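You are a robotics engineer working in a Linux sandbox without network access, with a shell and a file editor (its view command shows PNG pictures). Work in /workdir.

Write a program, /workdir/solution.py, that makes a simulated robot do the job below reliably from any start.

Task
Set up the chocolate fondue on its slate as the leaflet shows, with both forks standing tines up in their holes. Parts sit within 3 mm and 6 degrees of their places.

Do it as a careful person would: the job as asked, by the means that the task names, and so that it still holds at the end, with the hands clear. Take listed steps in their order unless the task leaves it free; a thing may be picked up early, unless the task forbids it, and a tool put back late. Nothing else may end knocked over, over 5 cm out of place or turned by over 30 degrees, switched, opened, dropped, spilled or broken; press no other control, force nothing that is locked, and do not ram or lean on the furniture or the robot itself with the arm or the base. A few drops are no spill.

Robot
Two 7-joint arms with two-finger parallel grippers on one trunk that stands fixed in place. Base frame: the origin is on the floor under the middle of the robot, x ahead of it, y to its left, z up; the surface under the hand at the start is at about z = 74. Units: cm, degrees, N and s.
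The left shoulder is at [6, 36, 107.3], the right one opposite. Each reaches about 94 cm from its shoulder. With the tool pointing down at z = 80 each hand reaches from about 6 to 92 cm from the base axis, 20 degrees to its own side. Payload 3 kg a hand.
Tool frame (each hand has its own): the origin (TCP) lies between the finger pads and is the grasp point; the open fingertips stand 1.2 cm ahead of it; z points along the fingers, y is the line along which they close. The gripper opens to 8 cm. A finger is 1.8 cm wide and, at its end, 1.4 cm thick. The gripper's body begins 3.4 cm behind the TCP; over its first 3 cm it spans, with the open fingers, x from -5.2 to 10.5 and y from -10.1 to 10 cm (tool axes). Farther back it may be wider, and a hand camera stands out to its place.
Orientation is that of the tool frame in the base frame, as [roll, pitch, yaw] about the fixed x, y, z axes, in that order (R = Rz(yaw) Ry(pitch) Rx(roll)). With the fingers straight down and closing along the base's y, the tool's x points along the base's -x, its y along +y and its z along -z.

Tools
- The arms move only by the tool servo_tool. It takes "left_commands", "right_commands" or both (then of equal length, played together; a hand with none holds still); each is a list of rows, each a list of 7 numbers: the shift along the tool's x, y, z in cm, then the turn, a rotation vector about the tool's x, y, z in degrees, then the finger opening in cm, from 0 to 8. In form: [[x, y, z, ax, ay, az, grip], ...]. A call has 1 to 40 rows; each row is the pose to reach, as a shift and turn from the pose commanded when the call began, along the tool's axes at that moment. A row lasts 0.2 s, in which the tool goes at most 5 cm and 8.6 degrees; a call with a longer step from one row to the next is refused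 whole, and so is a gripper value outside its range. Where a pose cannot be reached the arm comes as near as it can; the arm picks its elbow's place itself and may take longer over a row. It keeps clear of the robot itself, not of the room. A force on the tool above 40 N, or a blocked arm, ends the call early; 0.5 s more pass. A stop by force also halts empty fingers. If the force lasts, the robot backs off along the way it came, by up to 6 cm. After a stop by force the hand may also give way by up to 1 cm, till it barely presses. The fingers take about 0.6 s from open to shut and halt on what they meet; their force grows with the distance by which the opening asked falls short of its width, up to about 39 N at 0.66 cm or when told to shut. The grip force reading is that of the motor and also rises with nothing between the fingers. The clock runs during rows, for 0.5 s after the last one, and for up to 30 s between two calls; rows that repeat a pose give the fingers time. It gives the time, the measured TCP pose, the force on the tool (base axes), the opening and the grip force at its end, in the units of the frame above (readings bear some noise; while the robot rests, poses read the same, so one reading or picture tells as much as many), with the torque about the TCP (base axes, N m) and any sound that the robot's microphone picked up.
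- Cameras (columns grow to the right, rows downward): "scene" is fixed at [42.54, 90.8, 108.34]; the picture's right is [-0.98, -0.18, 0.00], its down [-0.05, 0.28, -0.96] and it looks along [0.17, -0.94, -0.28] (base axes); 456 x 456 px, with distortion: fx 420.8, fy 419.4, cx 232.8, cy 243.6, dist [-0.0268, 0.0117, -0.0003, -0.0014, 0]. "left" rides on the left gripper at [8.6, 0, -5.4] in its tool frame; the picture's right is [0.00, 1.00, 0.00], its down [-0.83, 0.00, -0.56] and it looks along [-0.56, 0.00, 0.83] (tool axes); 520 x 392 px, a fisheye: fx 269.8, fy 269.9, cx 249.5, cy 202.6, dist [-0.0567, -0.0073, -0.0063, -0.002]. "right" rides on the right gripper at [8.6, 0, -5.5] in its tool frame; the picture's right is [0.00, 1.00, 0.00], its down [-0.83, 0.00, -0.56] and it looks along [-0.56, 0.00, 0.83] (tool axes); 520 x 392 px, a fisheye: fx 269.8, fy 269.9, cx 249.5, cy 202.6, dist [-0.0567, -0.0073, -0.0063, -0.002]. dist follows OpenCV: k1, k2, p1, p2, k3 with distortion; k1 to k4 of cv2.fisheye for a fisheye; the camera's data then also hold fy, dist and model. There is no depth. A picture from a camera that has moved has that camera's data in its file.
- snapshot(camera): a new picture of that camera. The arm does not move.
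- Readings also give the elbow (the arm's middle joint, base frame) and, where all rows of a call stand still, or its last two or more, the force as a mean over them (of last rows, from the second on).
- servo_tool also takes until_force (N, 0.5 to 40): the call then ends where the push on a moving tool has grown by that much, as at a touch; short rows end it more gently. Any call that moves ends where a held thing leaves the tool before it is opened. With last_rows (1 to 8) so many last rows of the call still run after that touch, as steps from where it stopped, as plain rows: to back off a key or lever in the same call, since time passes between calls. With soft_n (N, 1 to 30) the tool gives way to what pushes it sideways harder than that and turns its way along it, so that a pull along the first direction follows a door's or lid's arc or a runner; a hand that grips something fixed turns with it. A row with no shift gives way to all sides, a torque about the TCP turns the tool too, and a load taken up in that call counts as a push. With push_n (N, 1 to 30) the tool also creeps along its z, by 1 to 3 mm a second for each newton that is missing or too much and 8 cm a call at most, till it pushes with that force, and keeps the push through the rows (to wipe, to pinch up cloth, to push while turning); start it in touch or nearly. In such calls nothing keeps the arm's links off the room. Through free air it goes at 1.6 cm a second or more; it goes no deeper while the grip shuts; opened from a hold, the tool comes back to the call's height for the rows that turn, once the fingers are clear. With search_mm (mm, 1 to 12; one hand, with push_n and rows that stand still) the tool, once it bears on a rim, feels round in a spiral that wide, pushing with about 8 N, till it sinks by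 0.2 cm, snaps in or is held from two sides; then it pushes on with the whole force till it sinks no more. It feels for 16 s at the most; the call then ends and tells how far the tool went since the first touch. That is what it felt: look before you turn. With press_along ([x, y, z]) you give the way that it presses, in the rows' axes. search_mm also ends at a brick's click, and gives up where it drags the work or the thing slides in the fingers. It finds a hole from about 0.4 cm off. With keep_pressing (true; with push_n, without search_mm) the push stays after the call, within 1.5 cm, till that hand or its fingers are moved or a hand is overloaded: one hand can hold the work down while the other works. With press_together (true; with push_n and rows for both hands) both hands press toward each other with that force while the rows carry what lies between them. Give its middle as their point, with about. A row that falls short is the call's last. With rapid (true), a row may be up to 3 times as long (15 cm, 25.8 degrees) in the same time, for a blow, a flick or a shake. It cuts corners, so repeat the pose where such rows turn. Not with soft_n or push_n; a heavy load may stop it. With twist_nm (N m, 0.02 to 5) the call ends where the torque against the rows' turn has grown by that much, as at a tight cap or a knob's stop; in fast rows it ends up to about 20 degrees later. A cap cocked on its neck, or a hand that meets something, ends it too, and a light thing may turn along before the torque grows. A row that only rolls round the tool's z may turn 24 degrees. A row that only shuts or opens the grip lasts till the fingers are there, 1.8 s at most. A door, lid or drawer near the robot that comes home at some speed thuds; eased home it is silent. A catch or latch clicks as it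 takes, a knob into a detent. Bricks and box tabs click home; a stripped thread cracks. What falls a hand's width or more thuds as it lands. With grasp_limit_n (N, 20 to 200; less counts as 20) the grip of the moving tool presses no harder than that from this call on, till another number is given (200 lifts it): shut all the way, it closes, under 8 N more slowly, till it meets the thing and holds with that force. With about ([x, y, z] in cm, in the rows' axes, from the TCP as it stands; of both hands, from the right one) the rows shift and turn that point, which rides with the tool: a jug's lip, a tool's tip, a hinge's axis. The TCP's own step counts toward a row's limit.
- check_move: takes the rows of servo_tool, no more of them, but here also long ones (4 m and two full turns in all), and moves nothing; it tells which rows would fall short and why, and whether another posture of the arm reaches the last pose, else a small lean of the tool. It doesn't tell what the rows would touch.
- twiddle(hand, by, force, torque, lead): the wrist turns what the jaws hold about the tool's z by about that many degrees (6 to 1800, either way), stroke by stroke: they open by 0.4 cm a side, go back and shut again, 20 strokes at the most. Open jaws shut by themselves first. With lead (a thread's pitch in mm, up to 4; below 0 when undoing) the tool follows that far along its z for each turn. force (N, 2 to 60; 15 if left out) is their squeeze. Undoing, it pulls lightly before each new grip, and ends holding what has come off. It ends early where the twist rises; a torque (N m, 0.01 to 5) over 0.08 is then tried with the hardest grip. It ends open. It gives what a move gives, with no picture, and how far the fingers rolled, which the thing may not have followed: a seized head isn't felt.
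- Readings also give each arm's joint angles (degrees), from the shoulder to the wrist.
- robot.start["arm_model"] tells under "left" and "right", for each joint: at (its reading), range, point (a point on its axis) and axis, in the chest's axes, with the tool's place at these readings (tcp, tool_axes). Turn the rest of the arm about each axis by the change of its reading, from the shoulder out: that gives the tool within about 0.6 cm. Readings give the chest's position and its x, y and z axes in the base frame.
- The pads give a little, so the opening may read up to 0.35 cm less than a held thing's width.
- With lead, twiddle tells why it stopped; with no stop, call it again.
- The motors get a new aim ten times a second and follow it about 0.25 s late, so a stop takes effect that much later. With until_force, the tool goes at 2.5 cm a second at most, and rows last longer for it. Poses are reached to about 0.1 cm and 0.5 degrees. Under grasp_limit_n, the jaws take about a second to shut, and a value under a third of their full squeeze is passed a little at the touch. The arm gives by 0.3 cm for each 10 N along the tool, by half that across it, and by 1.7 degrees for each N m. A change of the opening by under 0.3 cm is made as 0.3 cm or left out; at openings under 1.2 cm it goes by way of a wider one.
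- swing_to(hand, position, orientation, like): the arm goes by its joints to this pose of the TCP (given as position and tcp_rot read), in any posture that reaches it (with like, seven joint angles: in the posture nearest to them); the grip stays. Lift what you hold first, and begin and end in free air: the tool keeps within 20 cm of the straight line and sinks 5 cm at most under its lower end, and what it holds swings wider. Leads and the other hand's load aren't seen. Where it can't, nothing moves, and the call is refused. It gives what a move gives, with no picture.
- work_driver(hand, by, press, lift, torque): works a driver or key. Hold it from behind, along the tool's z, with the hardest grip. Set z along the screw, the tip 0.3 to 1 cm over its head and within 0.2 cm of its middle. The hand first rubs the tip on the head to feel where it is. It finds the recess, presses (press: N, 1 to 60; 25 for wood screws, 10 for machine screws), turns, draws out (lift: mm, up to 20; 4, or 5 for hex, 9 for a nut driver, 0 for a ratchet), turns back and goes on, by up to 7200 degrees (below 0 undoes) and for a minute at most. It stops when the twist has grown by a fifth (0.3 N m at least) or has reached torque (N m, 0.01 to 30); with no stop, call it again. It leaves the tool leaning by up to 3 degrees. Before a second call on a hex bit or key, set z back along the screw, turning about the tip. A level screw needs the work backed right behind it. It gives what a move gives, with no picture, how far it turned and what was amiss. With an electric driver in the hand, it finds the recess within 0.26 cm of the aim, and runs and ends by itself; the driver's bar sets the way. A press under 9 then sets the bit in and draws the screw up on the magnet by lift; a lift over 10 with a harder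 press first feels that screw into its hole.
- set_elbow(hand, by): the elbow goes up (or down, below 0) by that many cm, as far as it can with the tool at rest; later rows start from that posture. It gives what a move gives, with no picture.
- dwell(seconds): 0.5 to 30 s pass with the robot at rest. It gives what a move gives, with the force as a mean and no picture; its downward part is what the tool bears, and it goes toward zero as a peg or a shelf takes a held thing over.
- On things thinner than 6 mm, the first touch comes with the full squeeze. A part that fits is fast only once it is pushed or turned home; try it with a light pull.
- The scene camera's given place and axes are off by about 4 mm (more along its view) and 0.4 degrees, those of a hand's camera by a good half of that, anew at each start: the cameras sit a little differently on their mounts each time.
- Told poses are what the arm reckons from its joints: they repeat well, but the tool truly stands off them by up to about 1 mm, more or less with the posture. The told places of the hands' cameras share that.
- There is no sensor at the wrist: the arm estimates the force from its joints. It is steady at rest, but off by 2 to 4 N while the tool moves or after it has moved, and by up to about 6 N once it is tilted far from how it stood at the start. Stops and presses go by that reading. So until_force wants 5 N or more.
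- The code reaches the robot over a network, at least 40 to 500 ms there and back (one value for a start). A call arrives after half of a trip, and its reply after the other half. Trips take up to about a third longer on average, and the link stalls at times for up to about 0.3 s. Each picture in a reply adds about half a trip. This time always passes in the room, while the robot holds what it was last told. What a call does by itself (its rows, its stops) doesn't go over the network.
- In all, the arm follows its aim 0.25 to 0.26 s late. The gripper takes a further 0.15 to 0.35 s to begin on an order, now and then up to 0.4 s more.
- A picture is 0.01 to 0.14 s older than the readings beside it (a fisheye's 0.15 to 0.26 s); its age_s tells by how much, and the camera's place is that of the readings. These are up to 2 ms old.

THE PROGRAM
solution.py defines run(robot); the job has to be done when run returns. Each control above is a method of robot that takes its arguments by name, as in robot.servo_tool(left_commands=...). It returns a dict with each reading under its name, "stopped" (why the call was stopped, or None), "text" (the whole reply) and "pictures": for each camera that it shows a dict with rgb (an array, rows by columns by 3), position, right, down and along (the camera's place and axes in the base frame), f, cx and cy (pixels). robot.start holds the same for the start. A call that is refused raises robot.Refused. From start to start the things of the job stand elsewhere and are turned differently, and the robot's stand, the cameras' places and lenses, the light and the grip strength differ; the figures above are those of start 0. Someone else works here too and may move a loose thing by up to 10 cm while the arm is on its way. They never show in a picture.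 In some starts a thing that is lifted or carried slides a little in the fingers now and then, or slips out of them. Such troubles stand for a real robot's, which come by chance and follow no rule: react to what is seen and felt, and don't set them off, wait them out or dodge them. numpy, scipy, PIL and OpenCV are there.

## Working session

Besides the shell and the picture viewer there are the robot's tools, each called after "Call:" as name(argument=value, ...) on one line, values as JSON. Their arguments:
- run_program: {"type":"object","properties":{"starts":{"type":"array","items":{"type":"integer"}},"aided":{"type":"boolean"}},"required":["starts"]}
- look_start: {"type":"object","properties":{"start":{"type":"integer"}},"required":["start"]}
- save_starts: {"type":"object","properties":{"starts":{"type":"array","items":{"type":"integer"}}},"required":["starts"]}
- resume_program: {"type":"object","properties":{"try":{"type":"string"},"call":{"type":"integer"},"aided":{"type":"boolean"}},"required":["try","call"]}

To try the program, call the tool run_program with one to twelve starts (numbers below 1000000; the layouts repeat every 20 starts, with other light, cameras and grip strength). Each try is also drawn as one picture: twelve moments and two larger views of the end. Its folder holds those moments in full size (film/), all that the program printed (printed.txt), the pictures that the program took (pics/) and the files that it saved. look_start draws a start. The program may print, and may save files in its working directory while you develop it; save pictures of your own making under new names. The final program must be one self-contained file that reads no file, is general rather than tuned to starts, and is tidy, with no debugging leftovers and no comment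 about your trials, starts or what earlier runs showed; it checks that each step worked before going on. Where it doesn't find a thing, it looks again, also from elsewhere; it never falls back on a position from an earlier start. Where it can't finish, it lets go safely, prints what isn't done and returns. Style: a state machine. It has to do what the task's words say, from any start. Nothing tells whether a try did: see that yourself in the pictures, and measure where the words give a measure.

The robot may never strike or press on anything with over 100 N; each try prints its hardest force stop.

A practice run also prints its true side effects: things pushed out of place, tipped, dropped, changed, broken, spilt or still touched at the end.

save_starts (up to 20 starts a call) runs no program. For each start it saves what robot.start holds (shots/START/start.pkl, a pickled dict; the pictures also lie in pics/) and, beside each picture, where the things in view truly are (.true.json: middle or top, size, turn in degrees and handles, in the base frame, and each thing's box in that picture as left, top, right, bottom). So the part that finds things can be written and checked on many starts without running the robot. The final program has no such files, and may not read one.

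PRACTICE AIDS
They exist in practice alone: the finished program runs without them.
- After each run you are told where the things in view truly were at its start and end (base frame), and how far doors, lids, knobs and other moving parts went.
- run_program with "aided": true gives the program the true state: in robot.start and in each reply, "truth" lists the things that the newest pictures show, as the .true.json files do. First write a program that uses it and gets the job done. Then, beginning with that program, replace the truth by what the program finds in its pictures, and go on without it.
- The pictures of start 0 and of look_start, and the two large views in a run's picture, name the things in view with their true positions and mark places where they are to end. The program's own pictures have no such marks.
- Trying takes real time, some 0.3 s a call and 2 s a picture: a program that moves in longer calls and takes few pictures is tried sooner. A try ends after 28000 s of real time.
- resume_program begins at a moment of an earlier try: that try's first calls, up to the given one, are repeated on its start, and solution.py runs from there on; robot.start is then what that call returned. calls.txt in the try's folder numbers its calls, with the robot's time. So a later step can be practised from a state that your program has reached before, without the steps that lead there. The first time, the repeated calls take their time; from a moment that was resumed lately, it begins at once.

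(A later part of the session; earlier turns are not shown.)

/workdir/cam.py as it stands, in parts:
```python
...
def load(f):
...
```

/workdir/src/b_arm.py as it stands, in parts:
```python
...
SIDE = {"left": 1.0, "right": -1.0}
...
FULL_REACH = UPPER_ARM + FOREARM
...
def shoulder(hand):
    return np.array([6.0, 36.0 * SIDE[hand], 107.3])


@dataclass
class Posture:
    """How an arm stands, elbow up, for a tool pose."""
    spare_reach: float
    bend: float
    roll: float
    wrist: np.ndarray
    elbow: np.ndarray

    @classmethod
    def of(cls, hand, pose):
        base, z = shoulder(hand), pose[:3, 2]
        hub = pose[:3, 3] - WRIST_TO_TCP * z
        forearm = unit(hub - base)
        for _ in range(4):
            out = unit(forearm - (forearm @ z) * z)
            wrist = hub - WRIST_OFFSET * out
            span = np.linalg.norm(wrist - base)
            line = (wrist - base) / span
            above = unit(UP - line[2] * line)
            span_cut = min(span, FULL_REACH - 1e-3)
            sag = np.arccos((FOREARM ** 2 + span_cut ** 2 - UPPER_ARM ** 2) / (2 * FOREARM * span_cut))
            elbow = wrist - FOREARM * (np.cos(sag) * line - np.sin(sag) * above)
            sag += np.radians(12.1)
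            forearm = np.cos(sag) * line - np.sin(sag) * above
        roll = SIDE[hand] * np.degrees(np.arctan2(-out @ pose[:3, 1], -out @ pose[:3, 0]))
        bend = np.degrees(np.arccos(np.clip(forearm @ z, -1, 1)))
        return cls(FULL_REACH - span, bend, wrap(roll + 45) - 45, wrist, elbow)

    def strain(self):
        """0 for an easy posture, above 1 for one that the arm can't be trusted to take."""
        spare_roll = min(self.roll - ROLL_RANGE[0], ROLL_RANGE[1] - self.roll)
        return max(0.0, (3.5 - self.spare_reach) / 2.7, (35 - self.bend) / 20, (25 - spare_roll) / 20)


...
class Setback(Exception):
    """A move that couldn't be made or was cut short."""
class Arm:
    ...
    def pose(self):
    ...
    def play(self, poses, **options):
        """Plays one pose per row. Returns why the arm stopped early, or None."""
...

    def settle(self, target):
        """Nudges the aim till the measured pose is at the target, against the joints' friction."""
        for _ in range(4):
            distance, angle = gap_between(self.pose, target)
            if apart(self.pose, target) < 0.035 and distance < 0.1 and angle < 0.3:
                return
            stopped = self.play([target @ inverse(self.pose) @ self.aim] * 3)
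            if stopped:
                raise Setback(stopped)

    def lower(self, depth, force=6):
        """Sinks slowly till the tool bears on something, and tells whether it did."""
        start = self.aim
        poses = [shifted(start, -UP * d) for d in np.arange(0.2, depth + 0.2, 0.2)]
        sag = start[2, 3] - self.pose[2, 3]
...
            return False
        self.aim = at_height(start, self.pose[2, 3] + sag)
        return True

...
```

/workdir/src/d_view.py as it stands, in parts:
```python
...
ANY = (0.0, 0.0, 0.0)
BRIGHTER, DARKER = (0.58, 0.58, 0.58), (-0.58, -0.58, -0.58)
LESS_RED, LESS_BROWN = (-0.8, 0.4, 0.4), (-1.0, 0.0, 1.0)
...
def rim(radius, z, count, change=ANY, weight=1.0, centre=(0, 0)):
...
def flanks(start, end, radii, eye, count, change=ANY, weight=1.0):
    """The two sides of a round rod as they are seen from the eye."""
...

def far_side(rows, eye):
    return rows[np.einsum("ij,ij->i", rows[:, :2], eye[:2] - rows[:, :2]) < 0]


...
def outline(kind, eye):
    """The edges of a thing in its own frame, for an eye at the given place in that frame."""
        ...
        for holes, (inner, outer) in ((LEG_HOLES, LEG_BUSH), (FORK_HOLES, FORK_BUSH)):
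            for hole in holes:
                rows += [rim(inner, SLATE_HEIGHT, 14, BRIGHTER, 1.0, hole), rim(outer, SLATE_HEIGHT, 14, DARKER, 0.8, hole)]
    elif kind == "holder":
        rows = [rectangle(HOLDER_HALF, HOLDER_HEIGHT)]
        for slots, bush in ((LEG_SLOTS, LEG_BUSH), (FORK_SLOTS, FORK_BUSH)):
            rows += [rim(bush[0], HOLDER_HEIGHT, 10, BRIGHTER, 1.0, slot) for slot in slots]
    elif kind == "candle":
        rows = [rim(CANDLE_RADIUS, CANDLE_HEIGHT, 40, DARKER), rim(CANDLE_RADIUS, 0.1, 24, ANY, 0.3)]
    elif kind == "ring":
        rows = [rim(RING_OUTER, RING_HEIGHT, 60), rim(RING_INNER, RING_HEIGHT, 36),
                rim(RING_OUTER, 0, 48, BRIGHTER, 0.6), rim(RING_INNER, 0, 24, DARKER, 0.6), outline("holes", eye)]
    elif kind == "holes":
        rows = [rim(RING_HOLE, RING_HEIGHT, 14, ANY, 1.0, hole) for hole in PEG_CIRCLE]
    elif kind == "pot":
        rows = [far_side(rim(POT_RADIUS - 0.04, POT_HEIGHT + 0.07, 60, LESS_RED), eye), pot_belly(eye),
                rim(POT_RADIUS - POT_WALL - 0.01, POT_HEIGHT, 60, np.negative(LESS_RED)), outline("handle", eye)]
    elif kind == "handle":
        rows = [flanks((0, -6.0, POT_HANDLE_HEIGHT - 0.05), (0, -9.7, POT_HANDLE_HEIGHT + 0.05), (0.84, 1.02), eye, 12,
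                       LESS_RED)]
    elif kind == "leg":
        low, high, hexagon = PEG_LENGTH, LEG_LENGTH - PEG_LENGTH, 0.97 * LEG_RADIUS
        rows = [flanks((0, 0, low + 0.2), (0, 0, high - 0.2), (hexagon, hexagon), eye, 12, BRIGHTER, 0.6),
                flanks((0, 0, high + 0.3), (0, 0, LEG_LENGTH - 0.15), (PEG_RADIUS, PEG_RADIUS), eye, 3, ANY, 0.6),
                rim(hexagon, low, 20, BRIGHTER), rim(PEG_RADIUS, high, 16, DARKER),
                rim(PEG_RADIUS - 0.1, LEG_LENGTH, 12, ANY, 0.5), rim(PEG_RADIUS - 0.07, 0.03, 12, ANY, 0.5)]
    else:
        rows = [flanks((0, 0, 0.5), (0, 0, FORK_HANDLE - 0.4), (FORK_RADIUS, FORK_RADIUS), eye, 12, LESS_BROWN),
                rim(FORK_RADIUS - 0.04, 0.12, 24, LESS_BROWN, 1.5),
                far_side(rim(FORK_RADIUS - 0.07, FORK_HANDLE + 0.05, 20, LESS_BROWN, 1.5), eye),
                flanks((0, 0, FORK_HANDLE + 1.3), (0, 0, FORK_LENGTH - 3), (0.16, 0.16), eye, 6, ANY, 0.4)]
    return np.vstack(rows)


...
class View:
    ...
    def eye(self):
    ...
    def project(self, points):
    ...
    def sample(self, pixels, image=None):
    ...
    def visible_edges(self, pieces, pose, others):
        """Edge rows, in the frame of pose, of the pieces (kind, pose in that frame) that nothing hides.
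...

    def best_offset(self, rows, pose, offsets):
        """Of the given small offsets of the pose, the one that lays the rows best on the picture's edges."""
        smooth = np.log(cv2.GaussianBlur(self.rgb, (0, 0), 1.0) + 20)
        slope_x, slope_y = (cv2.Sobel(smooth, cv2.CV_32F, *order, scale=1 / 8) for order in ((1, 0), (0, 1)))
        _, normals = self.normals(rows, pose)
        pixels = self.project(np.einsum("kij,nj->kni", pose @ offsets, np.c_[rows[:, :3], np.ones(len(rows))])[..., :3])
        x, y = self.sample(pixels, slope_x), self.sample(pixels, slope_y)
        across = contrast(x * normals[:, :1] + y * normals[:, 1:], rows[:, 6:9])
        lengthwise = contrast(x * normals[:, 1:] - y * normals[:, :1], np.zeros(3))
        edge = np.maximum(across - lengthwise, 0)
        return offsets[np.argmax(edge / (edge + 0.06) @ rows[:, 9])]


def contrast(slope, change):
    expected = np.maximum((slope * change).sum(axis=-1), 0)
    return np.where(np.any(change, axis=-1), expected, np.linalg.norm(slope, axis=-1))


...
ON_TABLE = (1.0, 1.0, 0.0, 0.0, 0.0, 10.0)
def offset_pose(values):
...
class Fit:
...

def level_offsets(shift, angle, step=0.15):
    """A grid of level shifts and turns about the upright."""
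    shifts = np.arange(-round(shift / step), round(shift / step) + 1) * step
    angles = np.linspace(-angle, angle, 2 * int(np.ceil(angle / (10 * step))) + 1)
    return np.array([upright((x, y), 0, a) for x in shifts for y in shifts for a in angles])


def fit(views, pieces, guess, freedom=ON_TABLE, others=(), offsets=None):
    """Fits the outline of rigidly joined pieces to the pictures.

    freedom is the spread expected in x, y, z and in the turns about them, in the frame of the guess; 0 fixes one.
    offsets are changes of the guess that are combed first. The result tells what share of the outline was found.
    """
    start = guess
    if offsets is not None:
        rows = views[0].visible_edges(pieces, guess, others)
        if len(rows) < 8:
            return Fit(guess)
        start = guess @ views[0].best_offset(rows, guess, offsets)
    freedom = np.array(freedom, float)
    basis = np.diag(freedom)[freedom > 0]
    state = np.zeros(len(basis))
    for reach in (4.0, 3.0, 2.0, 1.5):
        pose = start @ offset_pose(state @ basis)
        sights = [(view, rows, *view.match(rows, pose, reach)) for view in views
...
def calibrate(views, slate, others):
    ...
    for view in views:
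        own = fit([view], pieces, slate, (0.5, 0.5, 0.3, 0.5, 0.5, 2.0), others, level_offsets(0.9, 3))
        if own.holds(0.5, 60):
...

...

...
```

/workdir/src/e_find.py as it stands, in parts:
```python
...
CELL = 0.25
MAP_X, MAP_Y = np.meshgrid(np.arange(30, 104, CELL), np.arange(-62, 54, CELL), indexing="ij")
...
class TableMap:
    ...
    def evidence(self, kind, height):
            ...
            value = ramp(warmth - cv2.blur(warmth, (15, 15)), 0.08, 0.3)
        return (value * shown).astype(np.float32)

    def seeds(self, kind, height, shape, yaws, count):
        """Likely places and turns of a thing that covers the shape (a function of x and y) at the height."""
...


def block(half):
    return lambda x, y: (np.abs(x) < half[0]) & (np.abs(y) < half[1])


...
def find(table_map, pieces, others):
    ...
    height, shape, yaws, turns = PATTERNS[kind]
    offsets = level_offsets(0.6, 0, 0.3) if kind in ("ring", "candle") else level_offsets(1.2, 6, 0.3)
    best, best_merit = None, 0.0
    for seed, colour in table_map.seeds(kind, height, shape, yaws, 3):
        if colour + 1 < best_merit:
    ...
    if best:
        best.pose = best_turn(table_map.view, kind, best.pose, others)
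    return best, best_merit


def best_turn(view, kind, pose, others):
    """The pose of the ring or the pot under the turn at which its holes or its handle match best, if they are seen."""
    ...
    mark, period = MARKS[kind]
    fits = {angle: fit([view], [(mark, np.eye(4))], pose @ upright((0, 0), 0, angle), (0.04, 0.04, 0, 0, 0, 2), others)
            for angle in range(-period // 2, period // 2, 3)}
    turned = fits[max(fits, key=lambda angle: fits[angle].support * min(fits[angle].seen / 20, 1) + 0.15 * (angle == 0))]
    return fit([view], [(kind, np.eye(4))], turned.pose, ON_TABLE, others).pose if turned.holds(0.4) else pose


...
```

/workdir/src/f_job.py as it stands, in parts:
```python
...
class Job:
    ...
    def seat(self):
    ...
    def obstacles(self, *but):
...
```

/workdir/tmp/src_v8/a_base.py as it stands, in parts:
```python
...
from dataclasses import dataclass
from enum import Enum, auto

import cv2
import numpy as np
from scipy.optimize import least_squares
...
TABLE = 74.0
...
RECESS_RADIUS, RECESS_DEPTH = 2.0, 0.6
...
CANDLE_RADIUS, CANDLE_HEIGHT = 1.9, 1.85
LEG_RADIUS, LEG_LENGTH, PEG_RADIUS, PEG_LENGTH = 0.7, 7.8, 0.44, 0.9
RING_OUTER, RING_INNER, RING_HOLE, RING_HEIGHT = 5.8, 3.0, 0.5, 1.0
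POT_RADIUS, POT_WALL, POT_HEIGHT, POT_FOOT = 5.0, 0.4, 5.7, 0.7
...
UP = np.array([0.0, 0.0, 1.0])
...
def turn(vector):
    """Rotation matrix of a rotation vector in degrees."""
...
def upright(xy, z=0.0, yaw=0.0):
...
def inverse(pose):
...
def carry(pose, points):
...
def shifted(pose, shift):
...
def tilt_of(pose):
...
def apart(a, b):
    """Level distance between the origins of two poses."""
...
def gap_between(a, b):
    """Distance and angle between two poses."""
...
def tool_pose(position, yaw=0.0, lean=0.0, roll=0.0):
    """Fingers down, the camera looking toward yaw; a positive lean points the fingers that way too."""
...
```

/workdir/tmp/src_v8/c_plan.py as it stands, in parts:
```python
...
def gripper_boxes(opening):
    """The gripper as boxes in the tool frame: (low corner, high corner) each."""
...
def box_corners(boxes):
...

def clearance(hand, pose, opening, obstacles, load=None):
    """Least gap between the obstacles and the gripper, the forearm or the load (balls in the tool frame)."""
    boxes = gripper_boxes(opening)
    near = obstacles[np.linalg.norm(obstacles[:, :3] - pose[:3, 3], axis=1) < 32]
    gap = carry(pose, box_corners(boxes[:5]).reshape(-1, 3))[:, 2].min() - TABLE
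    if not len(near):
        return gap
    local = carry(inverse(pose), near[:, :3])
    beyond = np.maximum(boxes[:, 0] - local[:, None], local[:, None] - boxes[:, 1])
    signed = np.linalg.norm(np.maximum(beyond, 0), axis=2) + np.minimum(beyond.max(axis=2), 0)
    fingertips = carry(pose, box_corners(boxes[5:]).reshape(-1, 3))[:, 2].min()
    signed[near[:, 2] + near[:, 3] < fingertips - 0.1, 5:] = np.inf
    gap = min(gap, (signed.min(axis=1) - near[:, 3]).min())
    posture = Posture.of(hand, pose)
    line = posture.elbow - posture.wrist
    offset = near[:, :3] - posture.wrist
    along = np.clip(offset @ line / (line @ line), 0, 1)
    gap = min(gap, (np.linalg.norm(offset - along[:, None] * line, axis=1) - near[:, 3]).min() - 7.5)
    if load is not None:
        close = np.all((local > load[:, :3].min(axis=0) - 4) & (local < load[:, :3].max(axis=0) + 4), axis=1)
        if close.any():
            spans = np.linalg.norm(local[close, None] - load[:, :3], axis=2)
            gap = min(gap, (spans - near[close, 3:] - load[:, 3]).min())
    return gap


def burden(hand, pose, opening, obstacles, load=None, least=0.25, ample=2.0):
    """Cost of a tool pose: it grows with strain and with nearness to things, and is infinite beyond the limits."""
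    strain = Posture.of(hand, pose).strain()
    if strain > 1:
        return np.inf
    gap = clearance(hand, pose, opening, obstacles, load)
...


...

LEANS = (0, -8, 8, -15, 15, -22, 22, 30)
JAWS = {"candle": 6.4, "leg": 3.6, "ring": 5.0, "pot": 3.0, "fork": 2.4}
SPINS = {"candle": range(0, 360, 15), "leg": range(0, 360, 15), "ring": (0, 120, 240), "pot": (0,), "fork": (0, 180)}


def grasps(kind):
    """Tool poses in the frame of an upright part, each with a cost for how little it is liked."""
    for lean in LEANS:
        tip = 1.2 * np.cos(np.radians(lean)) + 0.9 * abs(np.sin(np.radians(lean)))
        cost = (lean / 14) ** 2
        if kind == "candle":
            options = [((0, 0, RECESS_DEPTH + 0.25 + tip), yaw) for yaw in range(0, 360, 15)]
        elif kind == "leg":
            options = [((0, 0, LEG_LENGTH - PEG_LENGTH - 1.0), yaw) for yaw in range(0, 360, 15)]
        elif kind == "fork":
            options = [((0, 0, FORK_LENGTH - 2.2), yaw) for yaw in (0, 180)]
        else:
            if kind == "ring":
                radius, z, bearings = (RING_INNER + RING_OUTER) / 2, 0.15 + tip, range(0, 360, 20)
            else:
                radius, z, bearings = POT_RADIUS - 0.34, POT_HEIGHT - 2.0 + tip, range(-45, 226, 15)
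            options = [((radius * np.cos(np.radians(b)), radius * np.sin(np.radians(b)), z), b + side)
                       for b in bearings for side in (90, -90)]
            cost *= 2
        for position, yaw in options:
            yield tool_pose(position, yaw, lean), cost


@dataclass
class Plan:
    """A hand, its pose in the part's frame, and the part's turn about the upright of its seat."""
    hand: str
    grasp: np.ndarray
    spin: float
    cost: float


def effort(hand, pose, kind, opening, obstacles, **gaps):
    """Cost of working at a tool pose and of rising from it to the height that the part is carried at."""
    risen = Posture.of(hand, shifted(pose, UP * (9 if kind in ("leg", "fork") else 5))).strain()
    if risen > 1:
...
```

```bash
cd /workdir && cp -r src tmp/src_v9 && python - <<'E'
# ---------------- arm
p='src/b_arm.py'; s=open(p).read()
s=s.replace('''    return np.array([6.0, 36.0 * SIDE[hand], 107.3])
''','''    return np.array([6.0, 36.0 * SIDE[hand], 107.3])


def rest(hand):
    return tool_pose((40, 35 * SIDE[hand], 108))


def other(hand):
    return "left" if hand == "right" else "right"
''')
s=s.replace('''    """How an arm stands, elbow up, for a tool pose."""
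    spare_reach: float
''','''    """How an arm stands, elbow up, for a tool pose, and how far it keeps from the other hand at its rest."""
    spare_reach: float
    room: float
''')
s=s.replace('''        return cls(FULL_REACH - span, bend,''','''        room = np.linalg.norm(np.array([pose[:3, 3], hub, wrist])[:, :2] - rest(other(hand))[:2, 3], axis=1).min()
        return cls(FULL_REACH - span, room, bend,''')
s=s.replace("(3.5 - self.spare_reach) / 2.7, (35","(3.5 - self.spare_reach) / 2.7, (28 - self.room) / 5, (35")
a=s.index('    def settle'); b=s.index('    def lower')
s=s[:a]+'''    def settle(self, target, tip=np.eye(4)):
        """Nudges the aim, against the joints' friction, till the tool and its load's tip are where the target puts them."""
        for _ in range(4):
            distance, angle = gap_between(self.pose, target)
            if apart(self.pose @ tip, target @ tip) < 0.04 and distance < 0.12 and angle < 0.4:
                return
            stopped = self.play([target @ inverse(self.pose) @ self.aim] * 3)
            if stopped:
                raise Setback(stopped)

'''+s[b:]
open(p,'w').write(s)

# ---------------- plan
p='src/c_plan.py'; s=open(p).read()
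a=s.index('def clearance'); b=s.index('def burden')
s=s[:a]+'''def clearance(hand, pose, opening, obstacles, load=None):
    """Least gap between the table or the obstacles and the gripper, the forearm or the load (balls in the tool frame)."""
    boxes, posture = gripper_boxes(opening), Posture.of(hand, pose)
    lows = carry(pose, box_corners(boxes))[..., 2].min(axis=1)
    fingertips = lows[5:].min()
    gap = min(lows[:5].min(), posture.wrist[2] - 7.5) - TABLE
    if fingertips < TABLE - 0.02:
        return fingertips - TABLE
    if load is not None:
        gap = min(gap, (carry(pose, load[:, :3])[:, 2] - load[:, 3]).min() - TABLE + 0.5)
    near = obstacles[np.linalg.norm(obstacles[:, :3] - pose[:3, 3], axis=1) < 38]
    if not len(near):
        return gap
    local = carry(inverse(pose), near[:, :3])
    beyond = np.maximum(boxes[:, 0] - local[:, None], local[:, None] - boxes[:, 1])
    signed = np.linalg.norm(np.maximum(beyond, 0), axis=2) + np.minimum(beyond.max(axis=2), 0)
    signed[near[:, 2] + near[:, 3] < fingertips - 0.05, 5:] = np.inf
    gap = min(gap, (signed.min(axis=1) - near[:, 3]).min())
    line = posture.elbow - posture.wrist
    offset = near[:, :3] - posture.wrist
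    along = np.clip(offset @ line / (line @ line), 0, 1)
    gap = min(gap, (np.linalg.norm(offset - along[:, None] * line, axis=1) - near[:, 3]).min() - 7.5)
    if load is not None:
        close = np.all((local > load[:, :3].min(axis=0) - 4) & (local < load[:, :3].max(axis=0) + 4), axis=1)
        if close.any():
            spans = np.linalg.norm(local[close, None] - load[:, :3], axis=2)
            gap = min(gap, (spans - near[close, 3:] - load[:, 3]).min())
    return gap


'''+s[b:]
a=s.index('LEANS = ')
s=s[:a]+'''LEANS = (0, -8, 8, -15, 15, -22, 22, 30)
ANY_SPIN = range(0, 360, 15)
SPINS = {"candle": ANY_SPIN, "leg": ANY_SPIN, "ring": (0, 120, 240), "pot": (0,), "fork": (0, 180)}


@dataclass
class Grasp:
    """A tool pose in a part's frame, the opening before it, the part's width there and a cost for how little it is liked."""
    pose: np.ndarray
    jaws: float
    width: float
    cost: float
    sideways: bool = False


def fingertip_depth(lean):
    return 1.2 * np.cos(np.radians(lean)) + 0.9 * abs(np.sin(np.radians(lean)))


def upright_grasps(kind):
    for lean in LEANS:
        tip, cost = fingertip_depth(lean), (lean / 14) ** 2
        if kind == "candle":
            yield from (Grasp(tool_pose((0, 0, RECESS_DEPTH + 0.25 + tip), yaw, lean), 6.4, 3.7, cost) for yaw in ANY_SPIN)
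        elif kind == "leg":
            yield from (Grasp(tool_pose((0, 0, LEG_LENGTH - 1.9), yaw, lean), 3.6, 1.35, cost) for yaw in ANY_SPIN)
        elif kind == "fork":
            yield from (Grasp(tool_pose((0, 0, FORK_LENGTH - 2.2), yaw, lean), 2.4, 0.2, cost) for yaw in (0, 180))
        else:
            if kind == "ring":
                radius, z, bearings, jaws, width = (RING_INNER + RING_OUTER) / 2, 0.15 + tip, range(0, 360, 20), 5.0, 2.77
            else:
                radius, z, bearings, jaws, width = POT_RADIUS - 0.34, POT_HEIGHT - 2.0 + tip, range(-45, 226, 15), 3.0, 0.55
            for bearing in bearings:
                position = turn((0, 0, bearing)) @ (radius, 0, z)
                yield from (Grasp(tool_pose(position, bearing + side, lean), jaws, width, 2 * cost) for side in (90, -90))


def lying_grasps(kind):
    """Grasps from above on a rod that lies with its x axis up; the hand then lies nearly level when the rod stands."""
    radius, width, places = (0.62, 1.35, (6.0, 5.2)) if kind == "leg" else (FORK_RADIUS, 1.0, (5.6,))
    for lean, cost in ((-75, 0), (-82, 1), (-68, 1), (65, 3), (75, 3)):
        rise = fingertip_depth(90 - abs(lean)) - radius + 0.08
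        for z in places:
            for jaws in (3.2, 2.3):
                yield Grasp(tool_pose((rise, 0, z), 0 if lean < 0 else 180, lean), jaws, width, cost + 3.2 - jaws, True)


def lies(pose):
    return tilt_of(pose) > 45


@dataclass
class Plan:
    """A hand, its grasp, the seat that the part is to go to, and the part's turn about the upright there."""
    hand: str
    grasp: Grasp
    seat: object
    spin: float
    cost: float


def effort(hand, pose, kind, opening, obstacles, **gaps):
    """Cost of working at a tool pose and of rising from it to the height that the part is carried at."""
    risen = Posture.of(hand, shifted(pose, UP * (9 if kind in ("leg", "fork") else 5))).strain()
    if risen > 1:
        return np.inf
    twist = (Posture.of(hand, pose).roll + 20) / 150
    return burden(hand, pose, opening, obstacles, **gaps) + 2 * risen ** 2 + twist ** 2


def best_plan(kind, source, seat, obstacles, hand_costs, shunned):
    """The easiest way to take a part from its pose to the seat, or None. Shunned grasps and their like cost more."""
    best, place_costs = Plan("", None, seat, 0, np.inf), {}
    for hand, hand_cost in hand_costs.items():
        for grasp in lying_grasps(kind) if lies(source) else upright_grasps(kind):
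            cost = hand_cost + grasp.cost
            cost += sum(2.5 for plan in shunned if plan.hand == hand and gap_between(plan.grasp.pose, grasp.pose)[1] < 25)
            if cost < best.cost:
                cost += effort(hand, source @ grasp.pose, kind, grasp.jaws, obstacles)
            for spin in ANY_SPIN if grasp.sideways else SPINS[kind]:
                if cost >= best.cost:
                    break
                place = seat.pose @ upright((0, 0), 0, spin) @ grasp.pose
                key = (hand, *np.round(place[:3].ravel() * 100).astype(int))
                if key not in place_costs:
                    place_costs[key] = effort(hand, place, kind, grasp.jaws - 0.8, obstacles, least=0.1, ample=1.0)
                if cost + place_costs[key] < best.cost:
                    best = Plan(hand, grasp, seat, spin, cost + place_costs[key])
    return best if best.hand else None
'''
open(p,'w').write(s)

# ---------------- view
p='src/d_view.py'; s=open(p).read()
s=s.replace('''def far_side(rows, eye):
    return rows[np.einsum("ij,ij->i", rows[:, :2], eye[:2] - rows[:, :2]) < 0]
''','''def far_side(rows, eye, sign=1):
    return rows[sign * np.einsum("ij,ij->i", rows[:, :2], eye[:2] - rows[:, :2]) < 0]


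def near_side(rows, eye):
    return far_side(rows, eye, -1)
''')
s=s.replace('''        rows = [rim(CANDLE_RADIUS, CANDLE_HEIGHT, 40, DARKER), rim(CANDLE_RADIUS, 0.1, 24, ANY, 0.3)]''','''        rows = [near_side(rim(CANDLE_RADIUS, CANDLE_HEIGHT, 40, DARKER), eye),
                far_side(rim(CANDLE_RADIUS, CANDLE_HEIGHT, 40), eye), rim(CANDLE_RADIUS, 0.1, 24, ANY, 0.3)]''')
s=s.replace('''                flanks((0, 0, high + 0.3), (0, 0, LEG_LENGTH - 0.15), (PEG_RADIUS, PEG_RADIUS), eye, 3, ANY, 0.6),
''','''                flanks((0, 0, high + 0.3), (0, 0, LEG_LENGTH - 0.15), (PEG_RADIUS, PEG_RADIUS), eye, 3, ANY, 0.6),
                flanks((0, 0, 0.15), (0, 0, low - 0.3), (PEG_RADIUS, PEG_RADIUS), eye, 3, ANY, 0.4),
''')
s=s.replace('''    else:
        rows = [flanks((0, 0, 0.5)''','''    elif kind == "stem":
        rows = [flanks((0, 0, FORK_HANDLE + 1.3), (0, 0, FORK_LENGTH - 3), (0.16, 0.16), eye, 8, ANY, 0.3)]
    else:
        rows = [flanks((0, 0, 0.5)''')
s=s.replace(''' 20, LESS_BROWN, 1.5), eye),
                flanks((0, 0, FORK_HANDLE + 1.3), (0, 0, FORK_LENGTH - 3), (0.16, 0.16), eye, 6, ANY, 0.4)]''',''' 20, LESS_BROWN, 1.5), eye), outline("stem", eye)]''')
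a=s.index('    def best_offset'); b=s.index('def contrast')
s=s[:a]+'''    @cached_property
    def slopes(self):
        smooth = np.log(cv2.GaussianBlur(self.rgb, (0, 0), 1.0) + 20)
        return [cv2.Sobel(smooth, cv2.CV_32F, *order, scale=1 / 8) for order in ((1, 0), (0, 1))]

    def comb(self, rows, pose, offsets):
        """For each of the given small offsets of the pose, how well it lays the rows on the picture's edges."""
        _, normals = self.normals(rows, pose)
        poses = pose @ offsets
        pixels = self.project(rows[:, :3] @ poses[:, :3, :3].transpose(0, 2, 1) + poses[:, None, :3, 3])
        x, y = (self.sample(pixels, slope) for slope in self.slopes)
        across = contrast(x * normals[:, :1] + y * normals[:, 1:], rows[:, 6:9])
        lengthwise = contrast(x * normals[:, 1:] - y * normals[:, :1], np.zeros(3))
        edge = np.maximum(across - lengthwise, 0)
        return edge / (edge + 0.06) @ rows[:, 9]


'''+s[b:]
s=s.replace('''        rows = views[0].visible_edges(pieces, guess, others)
        if len(rows) < 8:
            return Fit(guess)
        start = guess @ views[0].best_offset(rows, guess, offsets)
''','''        scores = [view.comb(rows, guess, offsets) for view in views
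                  for rows in [view.visible_edges(pieces, guess, others)] if len(rows) >= 8]
        if not scores:
            return Fit(guess)
        start = guess @ offsets[np.argmax(np.sum(scores, axis=0))]
''')
a=s.index('def level_offsets'); b=s.index('def fit(')
s=s[:a]+'''def offset_grid(*spans):
    """All offsets on a grid; a span is (reach, step) for each of x, y, z and the turns about them, or None."""
    axes = [np.arange(-round(span[0] / span[1]), round(span[0] / span[1]) + 1) * span[1] if span else [0] for span in spans]
    return np.array([offset_pose(values) for values in product(*axes)])


def level_offsets(shift, step, angle):
    return offset_grid((shift, step), (shift, step), None, None, None, (angle, 10 * step))


'''+s[b:]
s=s.replace('level_offsets(0.9, 3)','level_offsets(0.9, 0.15, 3)')
open(p,'w').write(s)
p='src/a_base.py'; s=open(p).read()
s=s.replace('from enum import Enum, auto\n','from enum import Enum, auto\nfrom functools import cached_property\nfrom itertools import product\n')
open(p,'w').write(s)

# ---------------- find
p='src/e_find.py'; s=open(p).read()
s=s.replace('''        return (value * shown).astype(np.float32)
''','''        return np.ma.masked_array(value, ~shown)
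''')
a=s.index('    def seeds'); b=s.index('def block(')
s=s[:a]+'''
def seeds(maps, kind, heights, shape, yaws, count):
    """Likely places and turns of a thing that covers the shape (a function of x and y) at the heights in all maps."""
    layers = np.ma.stack([table_map.evidence(kind, height) for table_map in maps for height in heights])
    evidence = layers.mean(axis=0).filled(0).astype(np.float32)
    x, y = np.meshgrid(*[np.arange(-14.5, 14.6, CELL)] * 2, indexing="ij")
    scores = []
    for yaw in yaws:
        c, s = np.cos(np.radians(yaw)), np.sin(np.radians(yaw))
        inside = shape(c * x + s * y, c * y - s * x).astype(np.uint8)
        border = cv2.dilate(inside, cv2.getStructuringElement(cv2.MORPH_ELLIPSE, (11, 11))) - inside
        kernel = (inside / inside.sum() - 0.7 * border / border.sum()).astype(np.float32)
        scores.append(cv2.filter2D(evidence, -1, kernel, borderType=cv2.BORDER_CONSTANT))
    best, best_yaw = np.max(scores, axis=0), np.argmax(scores, axis=0)
    for _ in range(count):
        cell = np.unravel_index(best.argmax(), best.shape)
        if best[cell] < 0.2:
            return
        yield upright((MAP_X[cell], MAP_Y[cell]), TABLE, yaws[best_yaw[cell]]), best[cell]
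        best[np.hypot(MAP_X - MAP_X[cell], MAP_Y - MAP_Y[cell]) < 4] = 0


'''+s[b:]
s=s.replace('level_offsets(0.6, 0, 0.3) if kind in ("ring", "candle") else level_offsets(1.2, 6, 0.3)','level_offsets(0.6, 0.3, 0) if kind in ("ring", "candle") else level_offsets(1.2, 0.3, 6)')
s=s.replace('table_map.seeds(kind, height, shape, yaws, 3)','seeds([table_map], kind, [height], shape, yaws, 3)')
s=s.replace('best_turn(table_map.view, kind,','best_turn([table_map.view], kind,').replace('def best_turn(view,','def best_turn(views,')
s=s.replace('fit([view], [(mark','fit(views, [(mark').replace('return fit([view], [(kind, np.eye(4))], turned.pose, ON_TABLE','return fit(views, [(kind, np.eye(4))], turned.pose, ON_TABLE')
open(p,'w').write(s)
E
sed -n '/^def best_turn/,/^def clutter/p' src/e_find.py
```

```text
def best_turn(views, kind, pose, others):
    """The pose of the ring or the pot under the turn at which its holes or its handle match best, if they are seen."""
    if kind not in MARKS:
        return pose
    mark, period = MARKS[kind]
    fits = {angle: fit(views, [(mark, np.eye(4))], pose @ upright((0, 0), 0, angle), (0.04, 0.04, 0, 0, 0, 2), others)
            for angle in range(-period // 2, period // 2, 3)}
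    turned = fits[max(fits, key=lambda angle: fits[angle].support * min(fits[angle].seen / 20, 1) + 0.15 * (angle == 0))]
    return fit(views, [(kind, np.eye(4))], turned.pose, ON_TABLE, others).pose if turned.holds(0.4) else pose


def clutter(table_map, things):
```

```bash
cd /workdir && cat build.sh && wc -l src/*.py && cat src/a_base.py src/b_arm.py
```

```text
#!/bin/bash
cd /workdir; python - "$@" <<'P'
import sys
parts=[open(f'src/{f}.py').read().strip('\n') for f in ['a_base','b_arm','c_plan','d_view','e_find','f_job']+(['dev_wrap'] if 'dev' in sys.argv else [])]
open('solution.py','w').write('\n\n\n'.join(parts)+'\n')
P
python -c "import solution" && python -m pyflakes solution.py 2>/dev/null | head
  123 src/a_base.py
  171 src/b_arm.py
  216 src/c_plan.py
  346 src/d_view.py
   62 src/dev_mech.py
   10 src/dev_truth.py
   64 src/dev_wrap.py
  153 src/e_find.py
  420 src/f_job.py
 1565 total
"""Sets up the chocolate fondue on its slate, in the order of the leaflet.

Steps: candle into the recess, three legs into their bushes, ring onto the legs, pot onto the ring (handle
square to the slate, as in the leaflet's view from above), two forks tines up into their holes.
Every part is found with the hand cameras by fitting its outline, and is measured again in the fingers
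before it is put down. Units: cm, degrees, N.
"""
from collections import Counter
from dataclasses import dataclass
from enum import Enum, auto
from functools import cached_property
from itertools import product

import cv2
import numpy as np
from scipy.optimize import least_squares
from scipy.spatial.transform import Rotation

# ---------------------------------------------------------------------------------------------- the kit

TABLE = 74.0

SLATE_HALF, SLATE_HEIGHT = (10.5, 7.0), 2.0
WARMER = np.array([-3.5, 0.0])
RECESS_RADIUS, RECESS_DEPTH = 2.0, 0.6
PEG_CIRCLE = [4.6 * np.array([np.cos(a), np.sin(a)]) for a in np.radians([60, 180, 300])]
LEG_HOLES = [WARMER + offset for offset in PEG_CIRCLE]
FORK_HOLES = [np.array([8.3, 3.5]), np.array([8.3, -3.5])]
LEG_BUSH, FORK_BUSH = (0.46, 0.68), (0.59, 0.80)

HOLDER_HALF, HOLDER_HEIGHT = (4.5, 7.5), 2.6
LEG_SLOTS = [np.array([0.0, -5.5]), np.array([-2.8, 0.0]), np.array([2.8, 0.0])]
FORK_SLOTS = [np.array([-2.8, 5.5]), np.array([2.8, 5.5])]

CANDLE_RADIUS, CANDLE_HEIGHT = 1.9, 1.85
LEG_RADIUS, LEG_LENGTH, PEG_RADIUS, PEG_LENGTH = 0.7, 7.8, 0.44, 0.9
RING_OUTER, RING_INNER, RING_HOLE, RING_HEIGHT = 5.8, 3.0, 0.5, 1.0
POT_RADIUS, POT_WALL, POT_HEIGHT, POT_FOOT = 5.0, 0.4, 5.7, 0.7
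POT_HANDLE_END, POT_HANDLE_HEIGHT = 10.2, 4.45
FORK_LENGTH, FORK_HANDLE, FORK_RADIUS, FORK_SINK = 16.2, 6.7, 0.53, 1.4

# ---------------------------------------------------------------------------------------------- frames

UP = np.array([0.0, 0.0, 1.0])
FINGERS_DOWN = np.diag([-1.0, 1.0, -1.0])


def unit(v):
    return v / (np.linalg.norm(v, axis=-1, keepdims=True) + 1e-12)


def wrap(angle, period=360.0):
    return (angle + period / 2) % period - period / 2


def turn(vector):
    """Rotation matrix of a rotation vector in degrees."""
    return cv2.Rodrigues(np.radians(np.asarray(vector, float)))[0]


def frame(position=(0, 0, 0), rotation=None):
    pose = np.eye(4)
    pose[:3, 3] = position
    if rotation is not None:
        pose[:3, :3] = rotation
    return pose


def upright(xy, z=0.0, yaw=0.0):
    return frame((xy[0], xy[1], z), turn((0, 0, yaw)))


def inverse(pose):
    return frame(-pose[:3, :3].T @ pose[:3, 3], pose[:3, :3].T)


def carry(pose, points):
    return np.asarray(points, float) @ pose[:3, :3].T + pose[:3, 3]


def shifted(pose, shift):
    return frame(pose[:3, 3] + shift, pose[:3, :3])


def at_height(pose, z):
    return shifted(pose, UP * (z - pose[2, 3]))


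def yaw_of(pose):
    return np.degrees(np.arctan2(pose[1, 0], pose[0, 0]))


def tilt_of(pose):
    return np.degrees(np.arccos(np.clip(pose[2, 2], -1, 1)))


def apart(a, b):
    """Level distance between the origins of two poses."""
    return np.linalg.norm(a[:2, 3] - b[:2, 3])


def gap_between(a, b):
    """Distance and angle between two poses."""
    step = inverse(a) @ b
    return np.linalg.norm(step[:3, 3]), np.degrees(Rotation.from_matrix(step[:3, :3]).magnitude())


def tool_pose(position, yaw=0.0, lean=0.0, roll=0.0):
    """Fingers down, the camera looking toward yaw; a positive lean points the fingers that way too."""
    return frame(position, turn((0, 0, yaw)) @ turn((0, -lean, 0)) @ turn((roll, 0, 0)) @ FINGERS_DOWN)


def tool_angles(pose):
    m = pose[:3, :3] @ FINGERS_DOWN
    return np.degrees([np.arctan2(m[1, 0], m[0, 0]), np.arcsin(np.clip(m[2, 0], -1, 1)),
                       np.arctan2(m[2, 1], m[2, 2])])


def circle(radius, z, count, centre=(0, 0)):
    a = np.linspace(0, 2 * np.pi, count, endpoint=False)
    return np.c_[centre[0] + radius * np.cos(a), centre[1] + radius * np.sin(a), np.full(count, float(z))]


# ---------------------------------------------------------------------------------------------- the arms

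SIDE = {"left": 1.0, "right": -1.0}
UPPER_ARM, FOREARM, WRIST_TO_TCP, WRIST_OFFSET = 32.66, 39.28, 20.7, 8.8
FULL_REACH = UPPER_ARM + FOREARM
ROLL_RANGE = (-209.0, 119.0)


def shoulder(hand):
    return np.array([6.0, 36.0 * SIDE[hand], 107.3])


def rest(hand):
    return tool_pose((40, 35 * SIDE[hand], 108))


def other(hand):
    return "left" if hand == "right" else "right"


@dataclass
class Posture:
    """How an arm stands, elbow up, for a tool pose, and how far it keeps from the other hand at its rest."""
    spare_reach: float
    room: float
    bend: float
    roll: float
    wrist: np.ndarray
    elbow: np.ndarray

    @classmethod
    def of(cls, hand, pose):
        base, z = shoulder(hand), pose[:3, 2]
        hub = pose[:3, 3] - WRIST_TO_TCP * z
        forearm = unit(hub - base)
        for _ in range(4):
            out = unit(forearm - (forearm @ z) * z)
            wrist = hub - WRIST_OFFSET * out
            span = np.linalg.norm(wrist - base)
            line = (wrist - base) / span
            above = unit(UP - line[2] * line)
            span_cut = min(span, FULL_REACH - 1e-3)
            sag = np.arccos((FOREARM ** 2 + span_cut ** 2 - UPPER_ARM ** 2) / (2 * FOREARM * span_cut))
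            elbow = wrist - FOREARM * (np.cos(sag) * line - np.sin(sag) * above)
            sag += np.radians(12.1)
            forearm = np.cos(sag) * line - np.sin(sag) * above
        roll = SIDE[hand] * np.degrees(np.arctan2(-out @ pose[:3, 1], -out @ pose[:3, 0]))
        bend = np.degrees(np.arccos(np.clip(forearm @ z, -1, 1)))
        room = np.linalg.norm(np.array([pose[:3, 3], hub, wrist])[:, :2] - rest(other(hand))[:2, 3], axis=1).min()
        return cls(FULL_REACH - span, room, bend, wrap(roll + 45) - 45, wrist, elbow)

    def strain(self):
        """0 for an easy posture, above 1 for one that the arm can't be trusted to take."""
        spare_roll = min(self.roll - ROLL_RANGE[0], ROLL_RANGE[1] - self.roll)
        return max(0.0, (3.5 - self.spare_reach) / 2.7, (28 - self.room) / 5, (35 - self.bend) / 20, (25 - spare_roll) / 20)


def between(hand, start, end, share):
    """Poses on the straight way from start to end, turning the way that keeps the wrist off its stop."""
    first, last = tool_angles(start), tool_angles(end)
    turned = SIDE[hand] * (Posture.of(hand, end).roll - Posture.of(hand, start).roll)
    for pose, sign in ((end, 1), (start, -1)):
        dx, dy = pose[:2, 3] - shoulder(hand)[:2]
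        turned += sign * np.degrees(np.arctan2(dy, dx))
    last[0] = first[0] + turned + wrap(last[0] - first[0] - turned)
    shift = end[:3, 3] - start[:3, 3]
    shares = share(np.linalg.norm(shift), np.linalg.norm(last - first))
    return [tool_pose(start[:3, 3] + s * shift, *(first + s * (last - first))) for s in shares]


def eased(step, angle_step):
    """Shares of a move that starts and ends gently and keeps within the given steps per row."""
    def share(distance, angle):
        count = int(np.ceil(max(distance / step, angle / angle_step))) + 2
        speed = np.ones(count)
        if count > 3:
            speed[[0, -1]] = 0.5
        return np.cumsum(speed) / speed.sum()
    return share


class Setback(Exception):
    """A move that couldn't be made or was cut short."""


class Arm:
    """One arm: keeps the commanded pose, which the rows of servo_tool refer to, and the last readings."""

    def __init__(self, robot, hand):
        self.robot, self.hand = robot, hand
        self.reply = robot.start
        self.aim = self.pose
        self.opening = 8.0
        self.mount = None

    @property
    def pose(self):
        angles = Rotation.from_euler("xyz", self.reply[self.hand + "_tcp_rot"], degrees=True)
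        return frame(self.reply[self.hand + "_position"], angles.as_matrix())

    @property
    def width(self):
        return self.reply[self.hand + "_gripper_width"]

    def look(self):
        picture = self.robot.snapshot(camera=self.hand)["pictures"][self.hand]
        return View(picture, self.pose, self.width, np.eye(4) if self.mount is None else self.mount)

    def play(self, poses, **options):
        """Plays one pose per row. Returns why the arm stopped early, or None."""
        while poses:
            rows = []
            for pose in poses[:40]:
                step = inverse(self.aim) @ pose
                vector = Rotation.from_matrix(step[:3, :3]).as_rotvec(degrees=True)
                if np.linalg.norm(vector) > 170:
                    break
                rows.append([float(v) for v in (*step[:3, 3], *vector, self.opening)])
            try:
                self.reply = self.robot.servo_tool(**{self.hand + "_commands": rows}, **options)
            except self.robot.Refused as refusal:
                raise Setback(str(refusal))
            self.aim, poses = poses[len(rows) - 1], poses[len(rows):]
            stopped = self.reply["stopped"]
            if stopped:
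                self.aim = self.pose
                return stopped
        return None

    def move(self, *targets, step=4.0, angle_step=8.0, **options):
        """Goes straight through the targets. Raises Setback if the last isn't reached."""
        for _ in range(3):
            poses, start = [], self.aim
            for target in targets:
                poses += between(self.hand, start, target, eased(step, angle_step))
                start = target
            stopped = self.play(poses + [start], **options)
            if stopped:
                raise Setback(stopped)
            distance, angle = gap_between(self.pose, start)
            if distance < 0.25 and angle < 0.7:
                return
            self.aim, targets = self.pose, targets[-1:]
        if distance > 0.6 or angle > 2:
            raise Setback("the arm falls short of its aim")

    def settle(self, target, tip=np.eye(4)):
        """Nudges the aim, against the joints' friction, till the tool and its load's tip are where the target puts them."""
        for _ in range(4):
            distance, angle = gap_between(self.pose, target)
            if apart(self.pose @ tip, target @ tip) < 0.04 and distance < 0.12 and angle < 0.4:
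                return
            stopped = self.play([target @ inverse(self.pose) @ self.aim] * 3)
            if stopped:
                raise Setback(stopped)

    def lower(self, depth, force=6):
        """Sinks slowly till the tool bears on something, and tells whether it did."""
        start = self.aim
        poses = [shifted(start, -UP * d) for d in np.arange(0.2, depth + 0.2, 0.2)]
        sag = start[2, 3] - self.pose[2, 3]
        if not self.play(poses + poses[-1:], until_force=force):
            return False
        self.aim = at_height(start, self.pose[2, 3] + sag)
        return True

    def grip(self, opening, **options):
        self.opening = opening
        self.play([self.aim] * 3, **options)
```

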